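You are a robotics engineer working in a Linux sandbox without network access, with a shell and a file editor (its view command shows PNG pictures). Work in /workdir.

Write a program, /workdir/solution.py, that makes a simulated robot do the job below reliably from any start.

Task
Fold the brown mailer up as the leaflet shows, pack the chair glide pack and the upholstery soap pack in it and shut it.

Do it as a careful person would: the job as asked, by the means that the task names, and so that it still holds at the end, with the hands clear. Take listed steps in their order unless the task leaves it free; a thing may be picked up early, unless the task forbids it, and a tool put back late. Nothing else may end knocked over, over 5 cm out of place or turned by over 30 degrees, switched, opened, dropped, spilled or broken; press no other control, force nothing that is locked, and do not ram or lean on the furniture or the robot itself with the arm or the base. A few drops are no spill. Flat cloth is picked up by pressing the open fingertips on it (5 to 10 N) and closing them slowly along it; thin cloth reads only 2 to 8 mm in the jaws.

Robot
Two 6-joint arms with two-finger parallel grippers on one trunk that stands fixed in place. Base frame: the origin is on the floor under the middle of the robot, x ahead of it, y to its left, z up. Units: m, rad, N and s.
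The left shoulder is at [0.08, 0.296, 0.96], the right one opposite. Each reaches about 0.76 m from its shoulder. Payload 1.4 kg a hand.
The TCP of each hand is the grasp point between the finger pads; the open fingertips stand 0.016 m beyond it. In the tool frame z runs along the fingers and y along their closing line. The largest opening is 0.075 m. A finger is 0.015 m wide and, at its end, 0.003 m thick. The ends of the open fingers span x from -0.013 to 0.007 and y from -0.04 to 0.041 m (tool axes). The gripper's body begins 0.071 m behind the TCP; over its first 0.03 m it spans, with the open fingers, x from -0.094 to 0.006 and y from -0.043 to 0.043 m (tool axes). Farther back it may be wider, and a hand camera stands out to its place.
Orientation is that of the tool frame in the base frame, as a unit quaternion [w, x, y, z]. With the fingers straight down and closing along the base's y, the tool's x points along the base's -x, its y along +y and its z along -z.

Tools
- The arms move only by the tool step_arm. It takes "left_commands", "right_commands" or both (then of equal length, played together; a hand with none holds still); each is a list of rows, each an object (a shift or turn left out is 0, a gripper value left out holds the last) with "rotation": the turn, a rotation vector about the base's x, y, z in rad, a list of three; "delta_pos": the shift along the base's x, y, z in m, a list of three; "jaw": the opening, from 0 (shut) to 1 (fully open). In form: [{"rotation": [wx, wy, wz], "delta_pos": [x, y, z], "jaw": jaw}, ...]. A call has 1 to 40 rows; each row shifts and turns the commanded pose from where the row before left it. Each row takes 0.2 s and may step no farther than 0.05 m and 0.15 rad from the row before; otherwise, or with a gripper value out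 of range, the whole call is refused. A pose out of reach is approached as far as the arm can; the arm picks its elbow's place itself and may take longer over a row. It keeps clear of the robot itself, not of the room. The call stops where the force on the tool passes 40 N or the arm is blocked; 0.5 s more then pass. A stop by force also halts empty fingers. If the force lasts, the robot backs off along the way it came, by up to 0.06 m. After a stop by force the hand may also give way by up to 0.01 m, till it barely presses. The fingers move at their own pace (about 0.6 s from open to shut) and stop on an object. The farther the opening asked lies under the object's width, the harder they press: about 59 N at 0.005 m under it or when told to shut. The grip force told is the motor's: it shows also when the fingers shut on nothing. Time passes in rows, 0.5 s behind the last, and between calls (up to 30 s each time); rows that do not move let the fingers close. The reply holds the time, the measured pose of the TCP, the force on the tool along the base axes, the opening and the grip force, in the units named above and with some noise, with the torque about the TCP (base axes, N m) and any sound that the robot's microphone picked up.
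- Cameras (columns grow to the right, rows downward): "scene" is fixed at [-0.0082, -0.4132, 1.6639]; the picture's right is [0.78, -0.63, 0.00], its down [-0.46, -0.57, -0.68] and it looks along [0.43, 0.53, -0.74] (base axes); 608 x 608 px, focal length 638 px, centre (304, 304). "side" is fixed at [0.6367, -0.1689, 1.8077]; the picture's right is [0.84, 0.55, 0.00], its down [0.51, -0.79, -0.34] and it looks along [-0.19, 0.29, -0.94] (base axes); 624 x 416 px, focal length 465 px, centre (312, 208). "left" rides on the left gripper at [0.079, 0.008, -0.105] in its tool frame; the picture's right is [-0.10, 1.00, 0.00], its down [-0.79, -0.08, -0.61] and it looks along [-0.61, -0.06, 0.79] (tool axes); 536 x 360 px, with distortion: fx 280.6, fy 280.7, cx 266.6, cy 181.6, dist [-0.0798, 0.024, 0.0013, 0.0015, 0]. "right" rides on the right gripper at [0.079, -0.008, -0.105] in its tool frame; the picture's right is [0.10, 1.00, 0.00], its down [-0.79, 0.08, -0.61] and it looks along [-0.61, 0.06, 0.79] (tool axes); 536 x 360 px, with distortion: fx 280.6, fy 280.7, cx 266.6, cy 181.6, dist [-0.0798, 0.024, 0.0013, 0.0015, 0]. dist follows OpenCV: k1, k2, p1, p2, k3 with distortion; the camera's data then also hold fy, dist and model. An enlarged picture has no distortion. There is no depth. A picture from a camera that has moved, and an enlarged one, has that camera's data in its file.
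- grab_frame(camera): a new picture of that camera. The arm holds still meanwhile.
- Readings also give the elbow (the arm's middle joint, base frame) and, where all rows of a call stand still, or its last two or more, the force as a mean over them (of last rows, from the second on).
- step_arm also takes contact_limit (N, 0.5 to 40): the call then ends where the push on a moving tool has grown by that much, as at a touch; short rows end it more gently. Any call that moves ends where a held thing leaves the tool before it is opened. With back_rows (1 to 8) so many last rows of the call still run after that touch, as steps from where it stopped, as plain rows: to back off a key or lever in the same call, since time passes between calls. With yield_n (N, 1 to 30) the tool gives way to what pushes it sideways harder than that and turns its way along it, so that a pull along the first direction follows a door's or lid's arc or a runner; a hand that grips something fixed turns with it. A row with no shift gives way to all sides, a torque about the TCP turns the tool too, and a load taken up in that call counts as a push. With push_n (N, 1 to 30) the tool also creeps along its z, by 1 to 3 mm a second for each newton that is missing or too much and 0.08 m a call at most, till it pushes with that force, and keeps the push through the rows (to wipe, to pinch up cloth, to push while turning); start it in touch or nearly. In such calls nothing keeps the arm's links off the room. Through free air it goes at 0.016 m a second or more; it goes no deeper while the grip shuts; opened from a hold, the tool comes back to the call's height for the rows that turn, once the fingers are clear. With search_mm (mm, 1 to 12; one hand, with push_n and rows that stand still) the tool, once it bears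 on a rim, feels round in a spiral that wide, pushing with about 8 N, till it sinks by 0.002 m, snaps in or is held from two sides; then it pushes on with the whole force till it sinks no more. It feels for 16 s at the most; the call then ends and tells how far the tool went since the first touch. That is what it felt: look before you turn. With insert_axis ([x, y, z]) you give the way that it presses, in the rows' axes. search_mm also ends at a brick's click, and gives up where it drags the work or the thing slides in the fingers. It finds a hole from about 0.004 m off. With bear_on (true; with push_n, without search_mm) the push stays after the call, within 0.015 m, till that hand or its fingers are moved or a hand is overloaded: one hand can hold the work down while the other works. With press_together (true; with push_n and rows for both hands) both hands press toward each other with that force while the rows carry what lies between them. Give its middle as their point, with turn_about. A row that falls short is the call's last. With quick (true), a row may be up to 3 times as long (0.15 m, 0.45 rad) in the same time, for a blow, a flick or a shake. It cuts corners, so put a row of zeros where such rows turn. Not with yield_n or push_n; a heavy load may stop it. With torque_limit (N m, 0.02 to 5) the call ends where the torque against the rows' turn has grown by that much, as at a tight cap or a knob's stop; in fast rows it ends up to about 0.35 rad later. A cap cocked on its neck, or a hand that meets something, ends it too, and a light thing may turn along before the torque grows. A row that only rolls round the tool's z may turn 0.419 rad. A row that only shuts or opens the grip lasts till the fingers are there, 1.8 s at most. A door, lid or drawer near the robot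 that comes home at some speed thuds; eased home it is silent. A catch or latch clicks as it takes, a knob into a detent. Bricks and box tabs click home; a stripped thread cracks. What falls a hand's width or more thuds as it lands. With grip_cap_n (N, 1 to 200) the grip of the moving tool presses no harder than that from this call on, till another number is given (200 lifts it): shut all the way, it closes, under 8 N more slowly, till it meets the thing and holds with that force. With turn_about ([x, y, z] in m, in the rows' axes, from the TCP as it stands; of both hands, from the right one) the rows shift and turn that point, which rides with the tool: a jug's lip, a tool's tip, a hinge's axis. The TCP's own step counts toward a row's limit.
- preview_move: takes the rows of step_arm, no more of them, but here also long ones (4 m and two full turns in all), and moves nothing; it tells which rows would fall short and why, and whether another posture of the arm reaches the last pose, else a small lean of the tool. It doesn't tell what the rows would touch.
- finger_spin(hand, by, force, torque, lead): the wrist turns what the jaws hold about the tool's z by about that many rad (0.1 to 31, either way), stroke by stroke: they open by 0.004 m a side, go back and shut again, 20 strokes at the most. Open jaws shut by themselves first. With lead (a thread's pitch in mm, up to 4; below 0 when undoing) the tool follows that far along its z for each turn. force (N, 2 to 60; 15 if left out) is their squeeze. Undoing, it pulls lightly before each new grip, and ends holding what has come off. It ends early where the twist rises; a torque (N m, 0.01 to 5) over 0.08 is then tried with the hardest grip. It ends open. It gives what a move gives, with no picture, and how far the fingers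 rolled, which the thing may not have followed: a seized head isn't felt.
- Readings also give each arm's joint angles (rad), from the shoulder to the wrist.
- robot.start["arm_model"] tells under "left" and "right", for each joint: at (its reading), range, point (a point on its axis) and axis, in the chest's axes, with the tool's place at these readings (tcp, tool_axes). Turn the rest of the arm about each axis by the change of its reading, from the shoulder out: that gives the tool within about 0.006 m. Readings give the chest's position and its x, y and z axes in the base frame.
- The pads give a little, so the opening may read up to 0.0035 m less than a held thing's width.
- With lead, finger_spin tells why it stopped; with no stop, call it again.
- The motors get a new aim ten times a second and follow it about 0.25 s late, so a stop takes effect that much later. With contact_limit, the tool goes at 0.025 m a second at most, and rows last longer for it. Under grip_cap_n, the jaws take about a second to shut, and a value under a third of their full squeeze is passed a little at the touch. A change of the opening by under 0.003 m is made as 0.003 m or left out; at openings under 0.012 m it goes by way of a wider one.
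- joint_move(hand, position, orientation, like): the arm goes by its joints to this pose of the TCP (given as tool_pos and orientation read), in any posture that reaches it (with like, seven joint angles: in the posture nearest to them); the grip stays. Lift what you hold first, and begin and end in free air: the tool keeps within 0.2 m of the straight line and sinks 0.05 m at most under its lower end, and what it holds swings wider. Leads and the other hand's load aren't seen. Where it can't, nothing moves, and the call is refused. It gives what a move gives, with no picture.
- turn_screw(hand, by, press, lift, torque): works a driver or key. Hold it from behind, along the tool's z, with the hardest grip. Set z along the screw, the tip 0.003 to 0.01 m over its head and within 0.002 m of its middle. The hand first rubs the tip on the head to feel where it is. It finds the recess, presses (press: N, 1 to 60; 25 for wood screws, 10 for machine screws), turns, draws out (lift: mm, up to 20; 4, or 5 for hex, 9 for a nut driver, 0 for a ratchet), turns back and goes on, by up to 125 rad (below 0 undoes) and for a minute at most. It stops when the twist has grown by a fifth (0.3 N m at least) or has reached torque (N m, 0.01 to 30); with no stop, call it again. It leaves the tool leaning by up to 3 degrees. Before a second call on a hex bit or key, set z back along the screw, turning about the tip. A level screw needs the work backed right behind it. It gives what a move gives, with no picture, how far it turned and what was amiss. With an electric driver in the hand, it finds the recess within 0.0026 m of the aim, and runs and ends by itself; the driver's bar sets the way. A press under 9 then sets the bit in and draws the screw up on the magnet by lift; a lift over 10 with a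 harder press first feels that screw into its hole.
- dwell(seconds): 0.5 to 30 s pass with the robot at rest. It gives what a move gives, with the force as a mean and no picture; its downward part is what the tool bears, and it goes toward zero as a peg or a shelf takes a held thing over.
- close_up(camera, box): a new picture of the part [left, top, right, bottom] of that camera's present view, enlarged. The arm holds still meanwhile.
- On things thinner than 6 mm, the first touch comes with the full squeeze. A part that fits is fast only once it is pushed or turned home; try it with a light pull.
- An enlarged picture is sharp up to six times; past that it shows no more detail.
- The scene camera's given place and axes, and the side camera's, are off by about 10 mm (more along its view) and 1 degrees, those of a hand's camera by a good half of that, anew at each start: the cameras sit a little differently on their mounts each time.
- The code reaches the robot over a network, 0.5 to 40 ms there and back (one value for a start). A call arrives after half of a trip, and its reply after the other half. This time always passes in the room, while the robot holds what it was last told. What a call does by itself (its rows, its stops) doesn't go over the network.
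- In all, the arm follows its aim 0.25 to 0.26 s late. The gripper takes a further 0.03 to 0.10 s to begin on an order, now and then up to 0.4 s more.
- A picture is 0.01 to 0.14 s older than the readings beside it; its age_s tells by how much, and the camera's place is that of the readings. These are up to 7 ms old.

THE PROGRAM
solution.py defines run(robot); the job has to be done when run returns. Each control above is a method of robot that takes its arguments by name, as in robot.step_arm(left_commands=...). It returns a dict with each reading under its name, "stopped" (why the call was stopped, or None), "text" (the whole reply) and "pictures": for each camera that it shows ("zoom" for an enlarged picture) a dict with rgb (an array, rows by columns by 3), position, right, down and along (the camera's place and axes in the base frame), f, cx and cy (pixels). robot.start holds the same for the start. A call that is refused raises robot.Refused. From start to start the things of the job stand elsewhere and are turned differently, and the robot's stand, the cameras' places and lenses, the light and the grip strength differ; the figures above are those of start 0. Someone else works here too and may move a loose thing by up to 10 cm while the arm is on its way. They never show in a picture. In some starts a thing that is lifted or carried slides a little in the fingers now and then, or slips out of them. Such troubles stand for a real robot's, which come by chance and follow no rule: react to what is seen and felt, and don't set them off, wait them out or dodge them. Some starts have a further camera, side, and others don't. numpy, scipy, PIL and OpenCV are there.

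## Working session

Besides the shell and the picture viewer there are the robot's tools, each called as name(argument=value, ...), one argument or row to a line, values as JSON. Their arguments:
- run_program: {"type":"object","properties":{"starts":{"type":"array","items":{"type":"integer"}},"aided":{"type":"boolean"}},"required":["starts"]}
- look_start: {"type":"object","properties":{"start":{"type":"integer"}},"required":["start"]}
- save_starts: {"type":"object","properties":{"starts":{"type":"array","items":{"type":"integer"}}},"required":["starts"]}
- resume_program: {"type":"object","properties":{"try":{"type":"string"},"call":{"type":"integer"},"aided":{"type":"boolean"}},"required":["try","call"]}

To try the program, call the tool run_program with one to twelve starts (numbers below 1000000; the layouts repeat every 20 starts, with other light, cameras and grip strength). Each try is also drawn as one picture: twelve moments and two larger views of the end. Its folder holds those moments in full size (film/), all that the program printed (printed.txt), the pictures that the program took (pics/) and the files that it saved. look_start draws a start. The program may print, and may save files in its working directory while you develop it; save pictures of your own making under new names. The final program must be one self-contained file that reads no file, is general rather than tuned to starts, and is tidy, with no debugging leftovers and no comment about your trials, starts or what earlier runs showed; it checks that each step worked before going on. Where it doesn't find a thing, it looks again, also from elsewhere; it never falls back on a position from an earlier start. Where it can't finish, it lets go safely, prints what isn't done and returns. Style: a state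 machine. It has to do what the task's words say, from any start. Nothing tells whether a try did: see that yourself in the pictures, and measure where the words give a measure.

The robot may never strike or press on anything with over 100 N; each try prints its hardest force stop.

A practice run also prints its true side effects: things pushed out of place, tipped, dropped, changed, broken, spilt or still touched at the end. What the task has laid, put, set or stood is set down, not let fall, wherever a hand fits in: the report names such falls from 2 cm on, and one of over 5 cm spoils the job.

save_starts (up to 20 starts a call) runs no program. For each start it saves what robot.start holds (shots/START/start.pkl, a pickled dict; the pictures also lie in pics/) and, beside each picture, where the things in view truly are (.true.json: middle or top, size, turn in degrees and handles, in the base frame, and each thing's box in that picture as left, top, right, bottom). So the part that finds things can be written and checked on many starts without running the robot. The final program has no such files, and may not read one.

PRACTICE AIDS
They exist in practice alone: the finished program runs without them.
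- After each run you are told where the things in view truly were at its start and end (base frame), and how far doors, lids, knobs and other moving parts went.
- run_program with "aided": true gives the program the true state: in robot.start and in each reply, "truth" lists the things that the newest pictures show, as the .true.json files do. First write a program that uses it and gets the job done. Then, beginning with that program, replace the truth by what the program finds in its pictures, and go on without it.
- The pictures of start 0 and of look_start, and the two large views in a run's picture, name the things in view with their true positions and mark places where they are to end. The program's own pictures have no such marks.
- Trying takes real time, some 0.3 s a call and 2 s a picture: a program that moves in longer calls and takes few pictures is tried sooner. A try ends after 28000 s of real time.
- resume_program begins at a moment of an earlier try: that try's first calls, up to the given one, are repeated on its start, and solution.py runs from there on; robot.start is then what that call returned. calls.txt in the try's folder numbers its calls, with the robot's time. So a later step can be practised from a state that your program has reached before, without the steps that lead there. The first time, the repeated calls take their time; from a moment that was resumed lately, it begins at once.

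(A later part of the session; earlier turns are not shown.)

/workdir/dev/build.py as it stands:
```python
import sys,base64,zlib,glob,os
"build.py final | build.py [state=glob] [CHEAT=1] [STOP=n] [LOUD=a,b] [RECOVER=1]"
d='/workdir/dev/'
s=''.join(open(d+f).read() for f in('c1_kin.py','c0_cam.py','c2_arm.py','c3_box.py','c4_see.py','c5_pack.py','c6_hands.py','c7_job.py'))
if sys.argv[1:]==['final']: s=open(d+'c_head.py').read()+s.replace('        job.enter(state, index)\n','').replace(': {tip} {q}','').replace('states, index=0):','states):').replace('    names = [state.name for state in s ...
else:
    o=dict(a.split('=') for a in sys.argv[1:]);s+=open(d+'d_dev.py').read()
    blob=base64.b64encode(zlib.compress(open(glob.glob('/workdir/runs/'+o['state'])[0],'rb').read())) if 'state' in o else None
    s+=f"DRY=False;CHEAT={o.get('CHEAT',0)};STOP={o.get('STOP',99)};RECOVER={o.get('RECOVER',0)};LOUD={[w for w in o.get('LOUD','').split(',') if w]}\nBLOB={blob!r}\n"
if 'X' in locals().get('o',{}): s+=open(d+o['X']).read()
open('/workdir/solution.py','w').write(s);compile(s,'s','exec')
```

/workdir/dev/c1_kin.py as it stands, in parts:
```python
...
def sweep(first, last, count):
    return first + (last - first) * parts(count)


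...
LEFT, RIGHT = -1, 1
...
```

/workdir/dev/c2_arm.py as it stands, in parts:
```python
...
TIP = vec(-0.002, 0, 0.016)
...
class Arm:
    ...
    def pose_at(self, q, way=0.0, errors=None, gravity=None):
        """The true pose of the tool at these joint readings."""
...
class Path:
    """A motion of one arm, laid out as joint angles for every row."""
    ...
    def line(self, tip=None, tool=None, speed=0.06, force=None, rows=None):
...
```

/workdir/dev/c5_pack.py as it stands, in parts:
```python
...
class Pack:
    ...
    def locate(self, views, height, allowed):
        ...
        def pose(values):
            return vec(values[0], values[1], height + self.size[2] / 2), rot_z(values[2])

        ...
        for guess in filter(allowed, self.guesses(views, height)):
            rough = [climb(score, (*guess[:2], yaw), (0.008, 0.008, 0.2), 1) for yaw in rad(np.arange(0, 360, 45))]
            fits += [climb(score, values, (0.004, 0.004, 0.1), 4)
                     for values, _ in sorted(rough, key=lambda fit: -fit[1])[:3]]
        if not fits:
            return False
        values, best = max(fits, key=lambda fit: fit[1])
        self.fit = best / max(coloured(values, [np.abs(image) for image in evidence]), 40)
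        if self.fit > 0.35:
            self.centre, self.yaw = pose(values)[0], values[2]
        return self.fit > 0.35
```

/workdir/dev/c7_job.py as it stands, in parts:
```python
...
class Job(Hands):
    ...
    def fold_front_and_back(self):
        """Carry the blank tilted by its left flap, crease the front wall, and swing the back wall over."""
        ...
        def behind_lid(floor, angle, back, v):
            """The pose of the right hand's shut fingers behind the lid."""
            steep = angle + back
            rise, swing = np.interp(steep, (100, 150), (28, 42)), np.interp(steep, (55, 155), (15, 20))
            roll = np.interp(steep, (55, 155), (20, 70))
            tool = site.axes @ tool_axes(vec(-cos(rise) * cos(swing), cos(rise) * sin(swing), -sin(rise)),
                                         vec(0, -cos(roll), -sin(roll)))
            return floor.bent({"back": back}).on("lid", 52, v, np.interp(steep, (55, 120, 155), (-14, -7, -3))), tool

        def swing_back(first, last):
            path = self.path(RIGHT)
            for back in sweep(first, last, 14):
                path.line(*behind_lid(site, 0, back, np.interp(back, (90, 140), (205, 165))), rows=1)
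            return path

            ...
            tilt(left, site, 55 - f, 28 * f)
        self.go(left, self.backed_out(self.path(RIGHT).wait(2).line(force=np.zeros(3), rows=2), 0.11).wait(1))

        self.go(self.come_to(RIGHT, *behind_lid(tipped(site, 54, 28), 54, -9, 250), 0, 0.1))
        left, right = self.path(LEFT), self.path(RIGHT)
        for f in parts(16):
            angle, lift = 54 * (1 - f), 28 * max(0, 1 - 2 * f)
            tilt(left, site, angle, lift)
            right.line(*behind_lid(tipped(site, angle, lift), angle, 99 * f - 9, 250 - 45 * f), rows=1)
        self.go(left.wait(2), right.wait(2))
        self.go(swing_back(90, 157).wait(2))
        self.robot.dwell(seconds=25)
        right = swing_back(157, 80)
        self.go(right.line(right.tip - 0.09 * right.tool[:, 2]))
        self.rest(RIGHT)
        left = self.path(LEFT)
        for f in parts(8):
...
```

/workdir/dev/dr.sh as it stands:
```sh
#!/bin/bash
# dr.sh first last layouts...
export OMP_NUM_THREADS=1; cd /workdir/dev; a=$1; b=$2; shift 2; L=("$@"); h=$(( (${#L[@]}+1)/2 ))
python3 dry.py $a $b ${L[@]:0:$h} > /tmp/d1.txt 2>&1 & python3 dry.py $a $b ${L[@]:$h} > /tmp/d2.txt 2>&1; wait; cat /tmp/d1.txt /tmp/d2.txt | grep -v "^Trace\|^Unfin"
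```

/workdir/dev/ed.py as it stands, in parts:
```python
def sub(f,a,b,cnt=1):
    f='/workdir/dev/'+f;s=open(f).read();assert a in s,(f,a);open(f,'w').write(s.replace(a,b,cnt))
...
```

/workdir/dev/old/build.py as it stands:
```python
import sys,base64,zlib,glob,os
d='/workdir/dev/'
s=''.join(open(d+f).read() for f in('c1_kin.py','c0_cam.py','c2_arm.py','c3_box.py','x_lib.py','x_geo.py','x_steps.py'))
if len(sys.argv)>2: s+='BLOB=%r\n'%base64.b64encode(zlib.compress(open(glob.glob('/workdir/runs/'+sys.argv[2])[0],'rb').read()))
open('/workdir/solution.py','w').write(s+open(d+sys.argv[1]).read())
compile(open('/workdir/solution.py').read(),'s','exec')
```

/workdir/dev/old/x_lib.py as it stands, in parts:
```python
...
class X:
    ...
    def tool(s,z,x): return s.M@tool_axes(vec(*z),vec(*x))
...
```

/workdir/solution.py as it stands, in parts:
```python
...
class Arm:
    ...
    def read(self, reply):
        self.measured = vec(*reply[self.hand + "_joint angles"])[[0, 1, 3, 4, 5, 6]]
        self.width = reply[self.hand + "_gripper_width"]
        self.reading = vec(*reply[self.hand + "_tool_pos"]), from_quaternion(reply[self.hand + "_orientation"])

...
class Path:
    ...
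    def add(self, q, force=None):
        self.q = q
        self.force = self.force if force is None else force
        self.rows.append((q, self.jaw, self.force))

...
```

View /workdir/runs/117_start83/film.png

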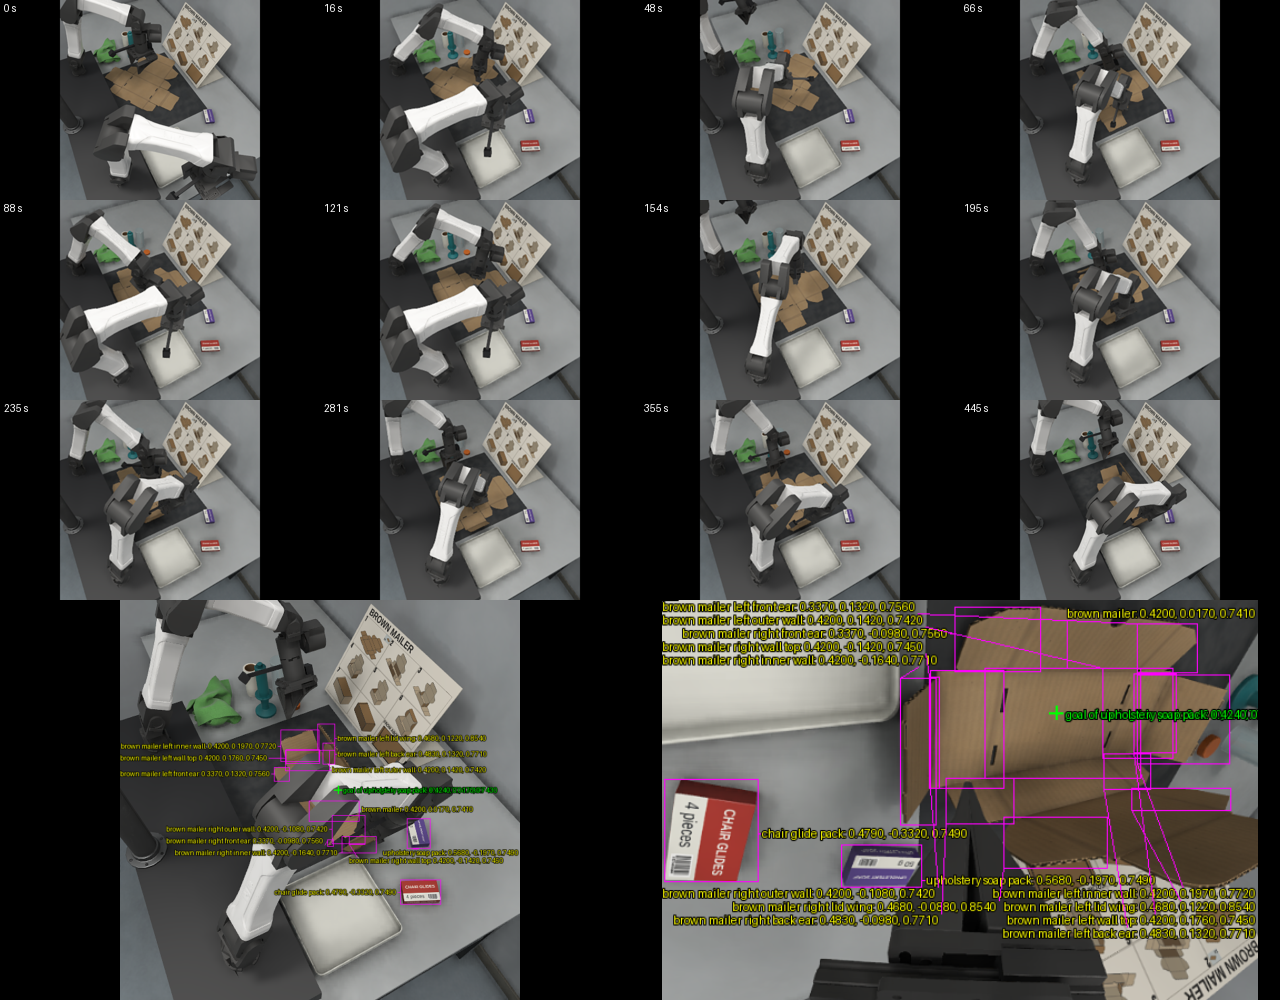

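```bash
cd /workdir/dev; cat > x5.py <<'E'

def experiment(job):
    go=job.go;n=[0]
    def chunked(*paths,**k):
        n[0]+=1
        if not(len(paths[-1].rows) in(18,16) and paths[-1].arm.hand=='right' and n[0]>9): return go(*paths,**k)
        for j in range(0,len(paths[0].rows),2):
            ps=[]
            for p in paths:
                c=Path(p.arm);c.rows=p.rows[j:j+2];c.q,c.jaw,c.force=c.rows[-1];t,tool=p.arm.pose_at(c.q);c.tip=t+tool@TIP;ps.append(c)
            go(*ps,**k)
    job.go=chunked
    job.fold_front_and_back()
E
python3 build.py state='116_start83/120.state' STOP=9 LOUD=walls X=x5.py; grep -H "^\[8\]" ../runs/116_*/printed.txt
```

```text
../runs/116_start100/printed.txt:[8] fold the front and back walls call 134 t371
../runs/116_start81/printed.txt:[8] fold the front and back walls call 106 t306
../runs/116_start83/printed.txt:[8] fold the front and back walls call 120 t349
../runs/116_start85/printed.txt:[8] fold the front and back walls call 107 t302
../runs/116_start86/printed.txt:[8] fold the front and back walls call 113 t313
../runs/116_start87/printed.txt:[8] fold the front and back walls call 106 t293
../runs/116_start88/printed.txt:[8] fold the front and back walls call 117 t325
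../runs/116_start89/printed.txt:[8] fold the front and back walls call 107 t299
../runs/116_start90/printed.txt:[8] fold the front and back walls call 106 t298
../runs/116_start94/printed.txt:[8] fold the front and back walls call 106 t299
../runs/116_start95/printed.txt:[8] fold the front and back walls call 106 t299
../runs/116_start98/printed.txt:[8] fold the front and back walls call 113 t320
```

resume_program(
  try="116_start83",
  call=120,
  aided=true,
)

```text
start 83: the program ran to its end; ended at 455 s after 37 calls; force stops 0; side effects: none; picture: runs/118_start83/film.png
truly, at the start (base frame, m): brown mailer middle [0.337, 0.144, 0.741], turned -59.0 degrees; chair glide pack middle [0.479, -0.332, 0.749], turned -25.0 degrees; brown mailer inside top [0.34, 0.146, 0.743], turned -59.0 degrees; upholstery soap pack middle [0.568, -0.197, 0.749], turned -113.0 degrees; brown mailer front wall middle [0.262, 0.098, 0.741], turned to 0.0 degrees (shut 90.0, open 0.0); brown mailer right front ear middle [0.323, 0.001, 0.741], turned to -0.0 degrees (shut 90.0, open 0.0); brown mailer right outer wall middle [0.402, 0.037, 0.741], turned to -0.0 degrees (shut 90.0, open 0.0); brown mailer back wall middle [0.412, 0.19, 0.741], turned to -0.0 degrees (shut 90.0, open 0.0); brown mailer left front ear middle [0.203, 0.197, 0.741], turned to -0.0 degrees (shut 90.0, open 0.0); brown mailer left outer wall middle [0.271, 0.251, 0.741], turned to -0.0 degrees (shut 90.0, open 0.0); brown mailer right wall top middle [0.42, 0.008, 0.741], turned to 0.0 degrees (shut 90.0, open 0.0); brown mailer right back ear middle [0.471, 0.091, 0.741], turned to 0.0 degrees (shut 90.0, open 0.0); brown mailer left wall top middle [0.253, 0.28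, 0.741], turned to 0.0 degrees (shut 90.0, open 0.0); brown mailer left back ear middle [0.351, 0.287, 0.741], turned to 0.0 degrees (shut 90.0, open 0.0); brown mailer right inner wall middle [0.438, -0.022, 0.741], turned to 0.0 degrees (shut 90.0, open 0.0); brown mailer left inner wall middle [0.235, 0.31, 0.741], turned to 0.0 degrees (shut 90.0, open 0.0)
truly, at the end (base frame, m): brown mailer middle [0.418, 0.017, 0.741], turned -90.0 degrees; chair glide pack middle [0.479, -0.332, 0.749], turned -25.0 degrees; brown mailer inside top [0.422, 0.017, 0.743], turned -90.0 degrees; upholstery soap pack middle [0.568, -0.197, 0.749], turned -113.0 degrees; brown mailer left inner wall middle [0.42, 0.197, 0.772], turned to 1.4 degrees (shut 90.0, open 0.0); brown mailer right inner wall middle [0.417, -0.163, 0.771], turned to 0.8 degrees (shut 90.0, open 0.0); brown mailer left lid wing middle [0.5, 0.122, 0.833], turned to 0.2 degrees (shut 90.0, open 0.0); brown mailer left wall top middle [0.419, 0.176, 0.745], turned to 49.7 degrees (shut 90.0, open 0.0); brown mailer right wall top middle [0.417, -0.142, 0.745], turned to 49.0 degrees (shut 90.0, open 0.0); brown mailer right lid wing middle [0.498, -0.089, 0.833], turned to 0.1 degrees (shut 90.0, open 0.0); brown mailer right front ear middle [0.334, -0.097, 0.756], turned to 1.2 degrees (shut 90.0, open 0.0); brown mailer left outer wall middle [0.419, 0.142, 0.742], turned to 0.6 degrees (shut 90.0, open 0.0); brown mailer right outer wall middle [0.417, -0.108, 0.742], turned to 0.5 degrees (shut 90.0, open 0.0); brown mailer left front ear middle [0.336, 0.133, 0.756], turned to 1.3 degrees (shut 90.0, open 0.0); brown mailer left back ear middle [0.499, 0.131, 0.761], turned to -1.4 degrees (shut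 90.0, open 0.0); brown mailer right back ear middle [0.497, -0.098, 0.761], turned to 0.1 degrees (shut 90.0, open 0.0)
truly, parts that move: brown mailer front wall turns from 90 (shut) to 0 (open) degrees: 0 at the start, 0 to 52 on the way, 27.9 at the end; brown mailer right front ear turns from 90 (shut) to 0 (open) degrees: -0 at the start, -0 to 1.3 on the way, 1.2 at the end; brown mailer right outer wall turns from 90 (shut) to 0 (open) degrees: -0 at the start, -0 to 0.8 on the way, 0.5 at the end; brown mailer back wall turns from 90 (shut) to 0 (open) degrees: -0 at the start, -0.4 to 81.9 on the way, 41.4 at the end; brown mailer left front ear turns from 90 (shut) to 0 (open) degrees: -0 at the start, -0 to 2.7 on the way, 1.3 at the end; brown mailer left outer wall turns from 90 (shut) to 0 (open) degrees: -0 at the start, -0.5 to 5.3 on the way, 0.6 at the end; brown mailer right wall top turns from 90 (shut) to 0 (open) degrees: 0 at the start, 0 to 49.2 on the way, 49 at the end; brown mailer right back ear turns from 90 (shut) to 0 (open) degrees: 0 at the start, 0 to 0.1 on the way, 0.1 at the end
    l(-197,18,78) d(-1,1,0) f(-0,0,0) w58 rt=49 lt=50
    l(-173,16,35) d(4,1,3) f(-1,0,-2) w2 lt=59 li=7
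  pinch 2.0 (4,1,3)
    l(-172,-23,96) d(-0,-3,-1) f(0,1,-0) w2 lt=61 li=4
    r(62,-96,79) d(0,1,2) f(0,0,-1) w0
    r(44,-88,28) d(1,1,2) f(-0,0,-1) w0
    l(-172,-25,74) d(-1,-1,1) f(2,3,-4) w2 r(43,-82,4) d(8,3,1) f(-2,-0,-10) w0 F=37
    l(-173,-44,80) d(-1,0,2) f(4,8,-8) w2 F=52
    l(-172,-49,108) d(-1,1,0) f(0,2,-2) w2 r(73,-102,112) d(-1,1,2) f(-0,0,-2) w0 F=31 lo=3 lt=59
    r(139,127,295) d(1,1,1) f(-1,1,0) w0
    r(54,150,247) d(2,0,-0) f(-0,-0,0) w0
    l(-173,-37,97) d(-2,0,-1) f(-0,-1,1) w2 r(55,150,239) d(3,4,-3) f(-0,0,1) w0 F=28 B=2 lt=65
    l(-173,-27,86) d(-2,-1,-2) f(-0,-0,1) w2 r(56,146,231) d(4,5,-1) f(-0,-0,-0) w0 L=3 lt=70
    l(-172,-21,72) d(-1,-4,-4) f(-0,0,1) w2 r(56,139,220) d(4,6,-0) f(-0,-1,-0) w0 B=5 lo=5 lt=76
    l(-170,-15,63) d(2,-6,0) f(0,1,-2) w2 r(59,137,212) d(7,14,7) f(-1,-2,-1) w0 B=9 L=7
    l(-169,-8,58) d(3,-6,0) f(-0,1,-1) w2 r(60,129,204) d(8,19,9) f(-1,-2,-1) w0 B=22 L=13 lt=69
    l(-172,-2,49) d(-0,-7,-1) f(0,1,-0) w2 r(61,113,189) d(9,15,8) f(-2,-1,-1) w0 B=45 lfe=3 lt=64
    l(-173,2,40) d(-1,-9,-3) f(0,1,0) w2 r(61,99,175) d(9,15,8) f(-3,-1,-1) w0 B=60
    l(-175,6,38) d(-3,-9,3) f(1,1,-2) w2 r(62,90,167) d(10,22,17) f(-4,-1,-3) w0 B=70 lo=1
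    l(-175,6,38) d(-3,-9,4) f(1,2,-2) w2 r(62,92,167) d(10,23,17) f(-4,-2,-3) w0
    r(63,73,169) d(11,29,27) f(-6,-1,-5) w0 B=76
    r(61,61,170) d(9,38,40) f(-8,-0,-9) w0 B=80
    r(59,55,170) d(7,50,54) f(-10,-0,-12) w0
    r(58,55,170) d(6,65,71) f(-12,1,-15) w0
    r(56,54,146) d(4,74,65) f(-9,-1,-13) w0 B=48 L=65
    r(48,-22,75) d(-4,10,10) f(0,-1,-2) w0 B=72 L=107
    r(50,-38,53) d(-2,3,5) f(-1,1,-2) w0 L=120
    r(50,-38,53) d(-2,4,5) f(-1,0,-2) w0
    r(127,77,187) d(-1,4,-1) f(0,-0,0) w0 B=42 L=75
    r(196,-19,134) d(1,1,-1) f(-0,0,0) w0
    l(-167,29,37) d(-0,-1,3) f(-0,0,-1) w2
    l(-172,15,38) d(0,-0,3) f(-0,1,-1) w2
    l(-198,23,104) d(3,5,-1) f(-1,-0,0) w32 lt=50 li=1
    l(-195,-19,135) d(0,1,-0) f(-0,0,-0) w0
  look35 441/620 moved(-1,-2)y-0.5 F=27 B=82 L=19 T=29 rbe=-7 rw=-31 rt=50 ri=-3 lbe=-8 lw=-18 | err(-1,-1)y-0.6 rbe:0 rw:0 lbe:-1 lw:0 lt:50 li:1
```

```bash
cd /workdir/dev; cat ed.py; python3 - <<'E'
from ed import sub
f='c7_job.py'
sub(f,"np.interp(steep, (100, 150), (28, 42))","np.interp(steep, (95, 130), (28, 42))")
sub(f,'''            path = self.path(RIGHT)
            for back in sweep(first, last, 14):
                path.line(*behind_lid(site, 0, back, np.interp(back, (90, 140), (205, 165))), rows=1)''','''            """The fingers stay above the wing till they lie along the lid; then they push nearer to its crease."""
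            path = self.path(RIGHT)
            for back in sweep(first, last, 16):
                path.line(*behind_lid(site, 0, back, np.interp(back, (124, 153), (220, 165))), rows=1)''')
sub(f,"99 * f - 9, 250 - 45 * f)","99 * f - 9, max(220, 250 - 45 * f))")
E
python3 build.py; ./dr.sh 8 9 3 10 17 7 9 6 20 21 22 23 103 110 117;  python3 build.py state='116_start83/120.state' STOP=9 LOUD=walls X=x5.py
```

```text
def sub(f,a,b,cnt=1):
    f='/workdir/dev/'+f;s=open(f).read();assert a in s,(f,a);open(f,'w').write(s.replace(a,b,cnt))
def between(f,a,b,new):
    f='/workdir/dev/'+f;s=open(f).read();i=s.index(a);j=s.index(b,i+1) if b else len(s);open(f,'w').write(s[:i]+new+s[j:])
0 3 [0.382 0.098] 330 s  | 
0 10 [0.486 0.294] 330 s  | 
0 17 [0.434 0.294] 323 s  | 
0 7 [0.534 0.15 ] 323 s  | 
0 9 [0.534 0.146] 325 s  | 
0 6 [0.382 0.246] 325 s  | 
0 20 [0.382 0.294] 320 s  | 
0 21 [0.52  0.294] 335 s  | 
0 22 [0.534 0.098] 322 s  | 
0 23 [0.534 0.22 ] 329 s  | 
1 3 [0.382 0.098] 331 s  | 
1 10 [0.486 0.294] 329 s  | 
1 17 [0.434 0.294] 325 s  | 
```

resume_program(
  try="116_start83",
  call=120,
  aided=true,
)

```text
start 83: the program ran to its end; ended at 456 s after 38 calls; force stops 0; side effects: none; picture: runs/119_start83/film.png
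truly, at the start (base frame, m): brown mailer middle [0.337, 0.144, 0.741], turned -59.0 degrees; chair glide pack middle [0.479, -0.332, 0.749], turned -25.0 degrees; brown mailer inside top [0.34, 0.146, 0.743], turned -59.0 degrees; upholstery soap pack middle [0.568, -0.197, 0.749], turned -113.0 degrees; brown mailer front wall middle [0.262, 0.098, 0.741], turned to 0.0 degrees (shut 90.0, open 0.0); brown mailer right front ear middle [0.323, 0.001, 0.741], turned to -0.0 degrees (shut 90.0, open 0.0); brown mailer right outer wall middle [0.402, 0.037, 0.741], turned to -0.0 degrees (shut 90.0, open 0.0); brown mailer back wall middle [0.412, 0.19, 0.741], turned to -0.0 degrees (shut 90.0, open 0.0); brown mailer left front ear middle [0.203, 0.197, 0.741], turned to -0.0 degrees (shut 90.0, open 0.0); brown mailer left outer wall middle [0.271, 0.251, 0.741], turned to -0.0 degrees (shut 90.0, open 0.0); brown mailer right wall top middle [0.42, 0.008, 0.741], turned to 0.0 degrees (shut 90.0, open 0.0); brown mailer right back ear middle [0.471, 0.091, 0.741], turned to 0.0 degrees (shut 90.0, open 0.0); brown mailer left wall top middle [0.253, 0.28, 0.741], turned to 0.0 degrees (shut 90.0, open 0.0); brown mailer left back ear middle [0.351, 0.287, 0.741], turned to 0.0 degrees (shut 90.0, open 0.0); brown mailer right inner wall middle [0.438, -0.022, 0.741], turned to 0.0 degrees (shut 90.0, open 0.0); brown mailer left inner wall middle [0.235, 0.31, 0.741], turned to 0.0 degrees (shut 90.0, open 0.0)
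truly, at the end (base frame, m): brown mailer middle [0.419, 0.017, 0.741], turned -90.0 degrees; chair glide pack middle [0.479, -0.332, 0.749], turned -25.0 degrees; brown mailer inside top [0.423, 0.017, 0.743], turned -90.0 degrees; upholstery soap pack middle [0.568, -0.197, 0.749], turned -113.0 degrees; brown mailer left inner wall middle [0.42, 0.197, 0.772], turned to 1.3 degrees (shut 90.0, open 0.0); brown mailer right inner wall middle [0.417, -0.163, 0.771], turned to 0.8 degrees (shut 90.0, open 0.0); brown mailer left lid wing middle [0.498, 0.122, 0.858], turned to 0.1 degrees (shut 90.0, open 0.0); brown mailer right lid wing middle [0.496, -0.089, 0.858], turned to 0.1 degrees (shut 90.0, open 0.0); brown mailer left wall top middle [0.42, 0.176, 0.745], turned to 49.7 degrees (shut 90.0, open 0.0); brown mailer right wall top middle [0.418, -0.141, 0.744], turned to 49.1 degrees (shut 90.0, open 0.0); brown mailer right front ear middle [0.335, -0.097, 0.756], turned to 1.2 degrees (shut 90.0, open 0.0); brown mailer left outer wall middle [0.42, 0.142, 0.742], turned to 0.6 degrees (shut 90.0, open 0.0); brown mailer left back ear middle [0.483, 0.132, 0.771], turned to -1.3 degrees (shut 90.0, open 0.0); brown mailer left front ear middle [0.337, 0.133, 0.756], turned to 1.3 degrees (shut 90.0, open 0.0); brown mailer right outer wall middle [0.418, -0.108, 0.742], turned to 0.1 degrees (shut 90.0, open 0.0); brown mailer right back ear middle [0.481, -0.098, 0.771], turned to -1.3 degrees (shut 90.0, open 0.0)
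truly, parts that move: brown mailer front wall turns from 90 (shut) to 0 (open) degrees: 0 at the start, 0 to 52.6 on the way, 28.3 at the end; brown mailer right front ear turns from 90 (shut) to 0 (open) degrees: -0 at the start, -0 to 1.3 on the way, 1.2 at the end; brown mailer right outer wall turns from 90 (shut) to 0 (open) degrees: -0 at the start, -0 to 0.7 on the way, 0.1 at the end; brown mailer back wall turns from 90 (shut) to 0 (open) degrees: -0 at the start, -0.5 to 139.7 on the way, 80.4 at the end; brown mailer left front ear turns from 90 (shut) to 0 (open) degrees: -0 at the start, -0 to 2.6 on the way, 1.3 at the end; brown mailer left outer wall turns from 90 (shut) to 0 (open) degrees: -0 at the start, -1.2 to 4.9 on the way, 0.6 at the end; brown mailer right wall top turns from 90 (shut) to 0 (open) degrees: 0 at the start, 0 to 49.2 on the way, 49.1 at the end; brown mailer right back ear turns from 90 (shut) to 0 (open) degrees: 0 at the start, -7.3 to 0.1 on the way, -1.3 at the end
    l(-197,19,78) d(-1,2,0) f(-0,0,0) w58 rt=49 lt=50
    l(-174,16,35) d(3,1,3) f(-1,0,-1) w2 lt=60 li=6
  pinch 2.0 (3,1,3)
    l(-172,-23,95) d(-1,-3,-2) f(0,1,-1) w2 li=4
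    r(62,-96,80) d(-0,2,2) f(-0,0,-1) w0 lt=62
    r(45,-88,27) d(2,1,1) f(-0,0,-1) w0
    l(-173,-25,74) d(-2,-1,1) f(2,3,-4) w2 r(43,-83,5) d(8,2,2) f(-2,0,-10) w0 F=37 lt=64
    l(-173,-44,80) d(-1,-0,1) f(4,7,-7) w2 F=53
    l(-172,-49,107) d(-1,1,-0) f(0,1,-1) w2 r(72,-102,112) d(-2,1,2) f(-0,0,-2) w0 F=31 lo=3 lt=59
    r(139,127,294) d(1,0,-0) f(-1,-0,-0) w0
    r(53,150,246) d(1,1,-1) f(0,-0,-0) w0
    l(-173,-38,97) d(-1,-0,-1) f(0,-0,-0) w2 r(55,150,237) d(3,3,-4) f(0,-1,0) w0 F=29 B=2 lt=64
    l(-173,-26,87) d(-1,0,-1) f(-0,-0,-0) w2 r(56,146,232) d(4,5,-0) f(-1,0,0) w0 L=3 lt=70
    l(-173,-21,72) d(-1,-4,-4) f(-1,-0,2) w2 r(56,138,220) d(4,5,0) f(-0,-1,-0) w0 B=5 lt=76
    l(-170,-15,63) d(1,-7,-0) f(0,2,-2) w2 r(58,137,212) d(6,15,7) f(-1,-2,-1) w0 B=9 L=7 lo=5
    l(-169,-8,57) d(2,-6,-0) f(-0,1,-1) w2 r(60,129,205) d(8,18,10) f(-1,-2,-1) w0 B=22 L=13 lt=69
    l(-171,-2,49) d(1,-7,-1) f(-0,1,-0) w2 r(60,113,192) d(8,15,6) f(-2,-2,-1) w0 B=45 lfe=3 lt=64
    l(-173,3,40) d(-1,-8,-2) f(-0,1,-0) w2 r(57,96,182) d(5,12,6) f(-1,-1,-1) w0 B=61 lbe=-2
    l(-173,9,37) d(-2,-6,2) f(1,1,-1) w2 r(59,82,174) d(7,13,9) f(-3,-1,-2) w0 B=74 lo=2
    l(-174,9,37) d(-2,-6,2) f(1,1,-1) w2 r(59,84,174) d(7,15,10) f(-2,-1,-2) w0
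    r(56,58,178) d(4,14,13) f(-2,-1,-2) w0 B=83 L=10
    r(54,30,171) d(2,11,10) f(-2,-0,-2) w0 B=95 L=8
    r(55,3,158) d(3,7,4) f(-2,-0,-2) w0 B=105 lo=0
    r(52,-20,147) d(0,7,4) f(-1,-0,-1) w0 B=114
    r(51,-31,124) d(-1,6,7) f(-1,0,-2) w0 B=123
    r(52,-35,97) d(-0,6,5) f(-1,0,-2) w0
    r(49,-27,78) d(-3,13,11) f(-1,-1,-2) w0 B=136
    r(47,-19,68) d(-5,23,20) f(-2,-1,-5) w0 rbe=-3
    r(47,-20,67) d(-5,21,19) f(-1,-1,-4) w0 B=138
    r(126,77,200) d(-2,1,-2) f(1,-1,0) w0 B=80 L=1
    r(196,-19,136) d(1,1,1) f(-0,-0,-1) w0
    l(-167,28,36) d(-1,-2,2) f(-0,1,-1) w2
    l(-171,13,37) d(0,-2,2) f(-0,1,-1) w2
    l(-197,22,104) d(3,4,-1) f(-1,-0,0) w32 lt=50 li=1
    l(-195,-19,134) d(0,1,-1) f(-0,-0,0) w0
  look35 586/642 moved(-1,0)y-0.5 F=27 B=78 rt=51 ri=-5 | err(-1,0)y-0.6 ri:1 lt:50 li:1
```

```bash
cd /workdir/dev; python3 build.py state='116_start90/106.state' STOP=9 LOUD=walls X=x5.py; grep -h "back wall turns" ../runs/116_*/*.txt | head -3; grep -h -A2 "^\[8\]" ../runs/116_*/printed.txt | grep look | cut -c1-110
```

```text
  look37 518/561 moved(3,2)y0.2 F=30 B=80 | err(1,-0)y-0.0 
  look33 568/633 moved(-0,-7)y-1.7 F=30 B=79 L=3 | err(-0,0)y0.6 
  look35 518/660 moved(-0,1)y-0.1 F=28 B=90 L=16 T=7 rbe=-6 rw=-13 rt=52 ri=-6 lbe=-6 | err(-0,-2)y-0.3 rw:0 r
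  look33 555/612 moved(-3,-7)y-1.5 F=28 B=78 | err(-1,-1)y0.6 
  look34 540/596 moved(1,-1)y-0.0 F=31 B=79 li=1 | err(-1,0)y0.1 
  look33 532/608 moved(-6,1)y-0.6 F=29 B=79 | err(-0,-1)y0.5 ri:1
  look34 327/499 moved(-8,-9)y-3.7 F=28 B=80 ro=7 rt=61 ri=-14 lt=55 | err(-1,-0)y0.2 tilt3 ro:2 rt:51 ri:1 li
  look33 499/530 moved(-5,-1)y-1.1 F=30 B=79 | err(-0,0)y0.9 ri:1
  look33 550/607 moved(1,-3)y-0.2 F=31 B=79 | err(-0,-1)y0.3 
  look33 529/591 moved(-1,-2)y-1.1 F=30 B=79 | err(-1,0)y0.5 li:1
  look33 526/561 moved(1,1)y0.0 F=30 B=80 rt=45 ri=0 | err(-0,-1)y-0.5 
  look34 527/574 moved(-4,-1)y-0.4 F=30 B=79 | err(1,-1)y-0.5 lt:51
```

resume_program(
  try="116_start90",
  call=106,
  aided=true,
)

```text
start 90: the program ran to its end; ended at 407 s after 39 calls; force stops 0; side effects: none; picture: runs/120_start90/film.png
truly, at the start (base frame, m): brown mailer middle [0.357, 0.26, 0.741], turned -91.0 degrees; chair glide pack middle [0.608, -0.143, 0.749], turned 125.0 degrees; brown mailer inside top [0.361, 0.26, 0.743], turned -91.0 degrees; upholstery soap pack middle [0.599, -0.032, 0.749], turned 128.0 degrees; brown mailer front wall middle [0.269, 0.261, 0.741], turned to 0.0 degrees (shut 90.0, open 0.0); brown mailer right front ear middle [0.269, 0.146, 0.741], turned to -0.0 degrees (shut 90.0, open 0.0); brown mailer right outer wall middle [0.355, 0.135, 0.741], turned to -0.0 degrees (shut 90.0, open 0.0); brown mailer left front ear middle [0.271, 0.376, 0.741], turned to -0.0 degrees (shut 90.0, open 0.0); brown mailer back wall middle [0.445, 0.259, 0.741], turned to -0.0 degrees (shut 90.0, open 0.0); brown mailer left outer wall middle [0.358, 0.385, 0.741], turned to -0.0 degrees (shut 90.0, open 0.0); brown mailer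 right wall top middle [0.355, 0.1, 0.741], turned to 0.0 degrees (shut 90.0, open 0.0); brown mailer right back ear middle [0.442, 0.144, 0.741], turned to 0.0 degrees (shut 90.0, open 0.0); brown mailer left wall top middle [0.358, 0.42, 0.741], turned to 0.0 degrees (shut 90.0, open 0.0); brown mailer left back ear middle [0.444, 0.374, 0.741], turned to 0.0 degrees (shut 90.0, open 0.0); brown mailer right inner wall middle [0.355, 0.066, 0.741], turned to 0.0 degrees (shut 90.0, open 0.0); brown mailer left inner wall middle [0.358, 0.454, 0.741], turned to 0.0 degrees (shut 90.0, open 0.0)
truly, at the end (base frame, m): brown mailer middle [0.423, 0.211, 0.741], turned -87.0 degrees; chair glide pack middle [0.608, -0.143, 0.749], turned 125.0 degrees; brown mailer inside top [0.427, 0.211, 0.743], turned -87.0 degrees; upholstery soap pack middle [0.599, -0.032, 0.749], turned 128.0 degrees; brown mailer left inner wall middle [0.413, 0.389, 0.772], turned to 1.4 degrees (shut 90.0, open 0.0); brown mailer right inner wall middle [0.433, 0.03, 0.77], turned to 0.9 degrees (shut 90.0, open 0.0); brown mailer right lid wing middle [0.504, 0.11, 0.858], turned to 0.0 degrees (shut 90.0, open 0.0); brown mailer left lid wing middle [0.493, 0.32, 0.858], turned to 0.0 degrees (shut 90.0, open 0.0); brown mailer left wall top middle [0.414, 0.369, 0.745], turned to 51.2 degrees (shut 90.0, open 0.0); brown mailer right wall top middle [0.432, 0.052, 0.744], turned to 48.0 degrees (shut 90.0, open 0.0); brown mailer right back ear middle [0.491, 0.099, 0.771], turned to -1.3 degrees (shut 90.0, open 0.0); brown mailer right outer wall middle [0.43, 0.086, 0.742], turned to 0.0 degrees (shut 90.0, open 0.0); brown mailer left outer wall middle [0.416, 0.335, 0.742], turned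 to 0.7 degrees (shut 90.0, open 0.0); brown mailer left back ear middle [0.479, 0.329, 0.771], turned to -1.4 degrees (shut 90.0, open 0.0); brown mailer right front ear middle [0.347, 0.091, 0.756], turned to 1.2 degrees (shut 90.0, open 0.0); brown mailer left front ear middle [0.334, 0.321, 0.756], turned to 1.3 degrees (shut 90.0, open 0.0)
truly, parts that move: brown mailer front wall turns from 90 (shut) to 0 (open) degrees: 0 at the start, 0 to 52.6 on the way, 28.7 at the end; brown mailer right front ear turns from 90 (shut) to 0 (open) degrees: -0 at the start, -0 to 1.3 on the way, 1.2 at the end; brown mailer right outer wall turns from 90 (shut) to 0 (open) degrees: -0 at the start, -0 to 8.4 on the way, 0 at the end; brown mailer left front ear turns from 90 (shut) to 0 (open) degrees: -0 at the start, -0 to 1.5 on the way, 1.3 at the end; brown mailer back wall turns from 90 (shut) to 0 (open) degrees: -0 at the start, -0.9 to 140.1 on the way, 81.3 at the end; brown mailer left outer wall turns from 90 (shut) to 0 (open) degrees: -0 at the start, -0 to 5.8 on the way, 0.7 at the end; brown mailer right wall top turns from 90 (shut) to 0 (open) degrees: 0 at the start, 0 to 49.6 on the way, 48 at the end; brown mailer right back ear turns from 90 (shut) to 0 (open) degrees: 0 at the start, -8.1 to 0 on the way, -1.3 at the end
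    l(-197,12,81) d(-2,0,2) f(0,0,-0) w58 rt=48 lo=4 lt=51
    l(-176,14,33) d(-0,-1,1) f(-0,0,-0) w2 lo=-0 lt=63 li=5
  pinch 1.9 (-0,-1,1)
    l(-169,-25,94) d(3,-5,-3) f(-0,1,1) w2 lo=5 lt=59 li=3
    r(63,-99,78) d(1,-2,0) f(-0,0,-0) w0
    r(46,-91,26) d(2,-2,-0) f(0,-0,-1) w0
    l(-172,-28,72) d(0,-4,-1) f(0,2,-1) w2 r(36,-86,5) d(1,-1,2) f(-0,0,-9) w0 F=37 lo=1 lt=63
    l(-171,-47,77) d(1,-3,-2) f(0,3,0) w2 F=52
    l(-173,-51,104) d(-1,-2,-3) f(0,1,2) w2 r(73,-101,112) d(-1,2,2) f(0,0,-1) w0 F=32 lt=61
    r(139,128,293) d(2,1,-0) f(-1,0,-0) w0
    r(54,153,246) d(2,3,-0) f(-0,-0,-0) w0
    l(-175,-37,100) d(-3,0,2) f(0,1,-1) w2 r(55,151,236) d(3,4,-5) f(-0,-0,0) w0 F=29
    l(-176,-24,90) d(-4,2,2) f(0,-0,-1) w2 r(57,148,229) d(5,7,-3) f(-1,-0,-0) w0 B=3 L=2 lo=3 lt=68
    l(-175,-16,76) d(-4,1,0) f(0,-1,0) w2 r(58,144,219) d(6,11,-1) f(-2,-0,-0) w0 lt=74
    l(-174,-9,64) d(-2,-0,1) f(0,-0,0) w2 r(58,143,212) d(6,20,7) f(-2,-1,-1) w0 B=8 L=6 li=5
    l(-173,-4,57) d(-1,-3,0) f(0,-0,1) w2 r(58,135,205) d(6,24,11) f(-1,-2,-1) w0 B=19 L=12 lt=72
    l(-176,2,50) d(-5,-3,-1) f(1,0,0) w2 r(57,118,192) d(5,19,7) f(-2,-1,-1) w0 B=44 lt=65
    l(-178,5,42) d(-6,-5,-1) f(1,1,0) w2 r(57,100,181) d(5,16,4) f(-1,-1,-1) w0 B=60
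    l(-180,10,34) d(-8,-5,0) f(1,1,-0) w2 r(58,85,169) d(6,16,4) f(-2,-1,-1) w0 B=74 lo=1 li=3
    l(-180,10,35) d(-8,-5,1) f(1,1,-0) w2 r(56,85,170) d(4,16,5) f(-2,-1,-1) w0
    r(52,60,177) d(-0,15,12) f(-2,-1,-2) w0 B=83
    r(51,33,173) d(-1,13,12) f(-2,-0,-2) w0 B=93 L=10
    r(51,6,161) d(-1,10,7) f(-1,-0,-1) w0 B=104
    r(49,-18,151) d(-3,8,8) f(-0,-0,-1) w0 B=113
    r(48,-30,131) d(-4,7,13) f(-1,-0,-2) w0 L=7
    r(50,-32,100) d(-2,9,8) f(-1,-0,-1) w0
    r(48,-27,81) d(-4,13,14) f(-2,-1,-3) w0 B=136
    r(42,-20,73) d(-10,21,24) f(-1,-1,-3) w0 rbe=-2 lbe=-3
    r(41,-20,72) d(-11,21,24) f(-0,-2,-2) w0 B=138
    r(126,78,204) d(-3,2,2) f(1,-1,0) w0 B=81 L=1
    r(196,-18,135) d(1,2,0) f(-0,-0,0) w0
    l(-165,-8,34) d(3,-1,-1) f(-1,0,1) w2
    l(-169,14,34) d(2,-1,-1) f(-1,1,0) w2
    l(-201,14,102) d(-0,4,-3) f(-0,-1,1) w32 lt=51
    l(-196,-19,134) d(-1,1,-1) f(-0,0,0) w0
    r(196,-20,135) d(1,0,0) f(-0,-0,-0) w0
  look33 553/608 moved(1,-2)y-0.3 F=31 B=79 | err(1,-1)y0.2
```

```bash
cd /workdir/dev; python3 - <<'E'
from ed import sub
sub('build.py',""".replace(': {tip} {q}','')""",""".replace(': {tip} {q}','').replace('self.fit, self.packed = 0.0, False','self.packed = False').replace('self.fit','fit')""")
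sub('c5_pack.py','''        if self.fit > 0.35:
            self.centre, self.yaw = pose(values)[0], values[2]
        return self.fit > 0.35''','''        if self.fit < 0.35:
            return False
        self.centre, self.yaw = pose(values)[0], values[2]
        return True''')
E
python3 build.py final; cd ..; wc solution.py; awk 'length>120{print NR": "length}' solution.py; python3 -m pyflakes solution.py 2>&1 | head; grep -n "print\|open(" solution.py; sed -n 1,22p solution.py; tail -32 solution.py; cp solution.py dev/final_a.py
```

```text
 2085 12298 99616 solution.py
714: 125
940: 122
1341: 125
1390: 122
1437: 121
1598: 122
1642: 121
1666: 121
1747: 121
1750: 125
2025: 121
2030: 121
python3.13: No module named pyflakes
2055:        print(f"{name}: {trouble}")
2083:        print("Not done: " + "; ".join(undone))
2085:        print("The mailer is folded, packed and shut.")
"""Fold the brown mailer, pack the two packs in it and shut it.

The job is a state machine (make_states and work, at the end of this file). Each state is one fold or one pack,
and it is over only when the hand cameras, the jaws or the click of the tabs show that it has worked.
The flat blank, whose shape is known, first serves as the target on which both arms and their cameras are
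calibrated. The arms are soft, so every motion is laid out in joint angles together with the force that it exerts.
"""
import re
from functools import partial
from itertools import product

import cv2
import numpy as np
from scipy.linalg import block_diag
from scipy.ndimage import map_coordinates
from scipy.spatial.transform import Rotation

# ---------------------------------------------------------------- geometry

HALF_PI = np.pi / 2
EX, EY, EZ = np.eye(3)
DOWN = np.diag([-1.0, 1.0, -1.0])
    except (Unfinished, job.robot.Refused) as trouble:
        print(f"{name}: {trouble}")
        return False
    return True


def work(job, states):
    """Go through the states; give those that are left undone."""
    names, index = [state.name for state in states], 0
    while index < len(states):
        state = states[index]
        if state.is_over():
            index += 1
            continue
        if not state.tries:
            break
        state.tries -= 1
        if not (attempt(job, state.name, state.act) or any(attempt(job, "recover", job.recover) for _ in range(3))):
            break
        if not state.is_over():
            index = names.index(state.back_to)
    return names[index:]


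def run(robot):
    job = Job(robot)
    undone = work(job, make_states(job))
    if undone:
        attempt(job, "let go", job.withdraw)
        print("Not done: " + "; ".join(undone))
    else:
        print("The mailer is folded, packed and shut.")
```

```bash
cd /workdir; awk 'length>120{print NR": "$0}' solution.py; python3 - <<'E'
import ast,re
s=open('/workdir/solution.py').read();t=ast.parse(s)
names=set()
for n in ast.walk(t):
    if isinstance(n,(ast.FunctionDef,ast.ClassDef)): names.add(n.name)
for n in t.body:
    if isinstance(n,ast.Assign):
        for x in ast.walk(n.targets[0]):
            if isinstance(x,ast.Name): names.add(x.id)
print([n for n in names if len(re.findall(r'\b'+n+r'\b',s))<2])
for f in ast.walk(t):
    if isinstance(f,ast.FunctionDef):
        st={x.id for x in ast.walk(f) if isinstance(x,ast.Name) and isinstance(x.ctx,ast.Store)}|{a.arg for a in f.args.args}
        ld={x.id for x in ast.walk(f) if isinstance(x,ast.Name) and isinstance(x.ctx,ast.Load)}
        if st-ld-{'_','self'}: print(f.name,st-ld-{'_','self'})
E
```

```text
714:                     if STENCIL[tuple(np.round(point + 3 * out + STENCIL_ORIGIN).astype(int)[::-1].clip(0, (419, 459)))] < 0])
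940:         fits.append((met / max(count, 60), Mailer(vec(*found.centre[:2], box.centre[2]), rot_z(found.yaw), found.angles)))
1341:         for f in parts(1 + int(np.linalg.norm(site.centre - start.centre) / 0.008 + abs(wrap(site.yaw - start.yaw)) / 0.05)):
1390:                              lambda choice: [pose(s, choice, box, height) for box in (start, goal) for height in (3, 70)])
1437:         """Lift the edge off the mat and push it inward, so slowly that only the first of its two close creases gives."""
1598:                 (42, 40, 36, 32, 16, 18), (14, 11, 26, 32, 46, 45), (12, -8, -13, -14, -13, 0), (81, 81, 81, 81, 80, 60)))
1642:         """Tip the mailer by its front wall till a finger fits under this side wall; give the place of the wall's end."""
1666:             return pad(93.3 + reach * cos(angle) + out * sin(angle), 1.5 + reach * sin(angle) - out * cos(angle), 45, 75)
1747:         for lean, across, half_turn in product((32, 27, 36, 22, 39, 42, 45, 47), (0, 4, -4, 8, -8, 12, -12), (0, np.pi)):
1750:             room = min(room_at(self.arms[RIGHT], place, tool) for place in (tip, tip + 0.05 * EZ, overlooking(tip, tool)[0]))
2025:         return [crease, State(f"raise the {NAME[s]} flap", partial(job.raise_flap, s), flap_bent(s, 42), crease.name, 4)]
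2030:     states += first_folds(RIGHT) + [State("make room on the left", job.centre, job.centred, tries=4)] + first_folds(LEFT)
['run', 'EY', 'EX']
travel {'p'}
```

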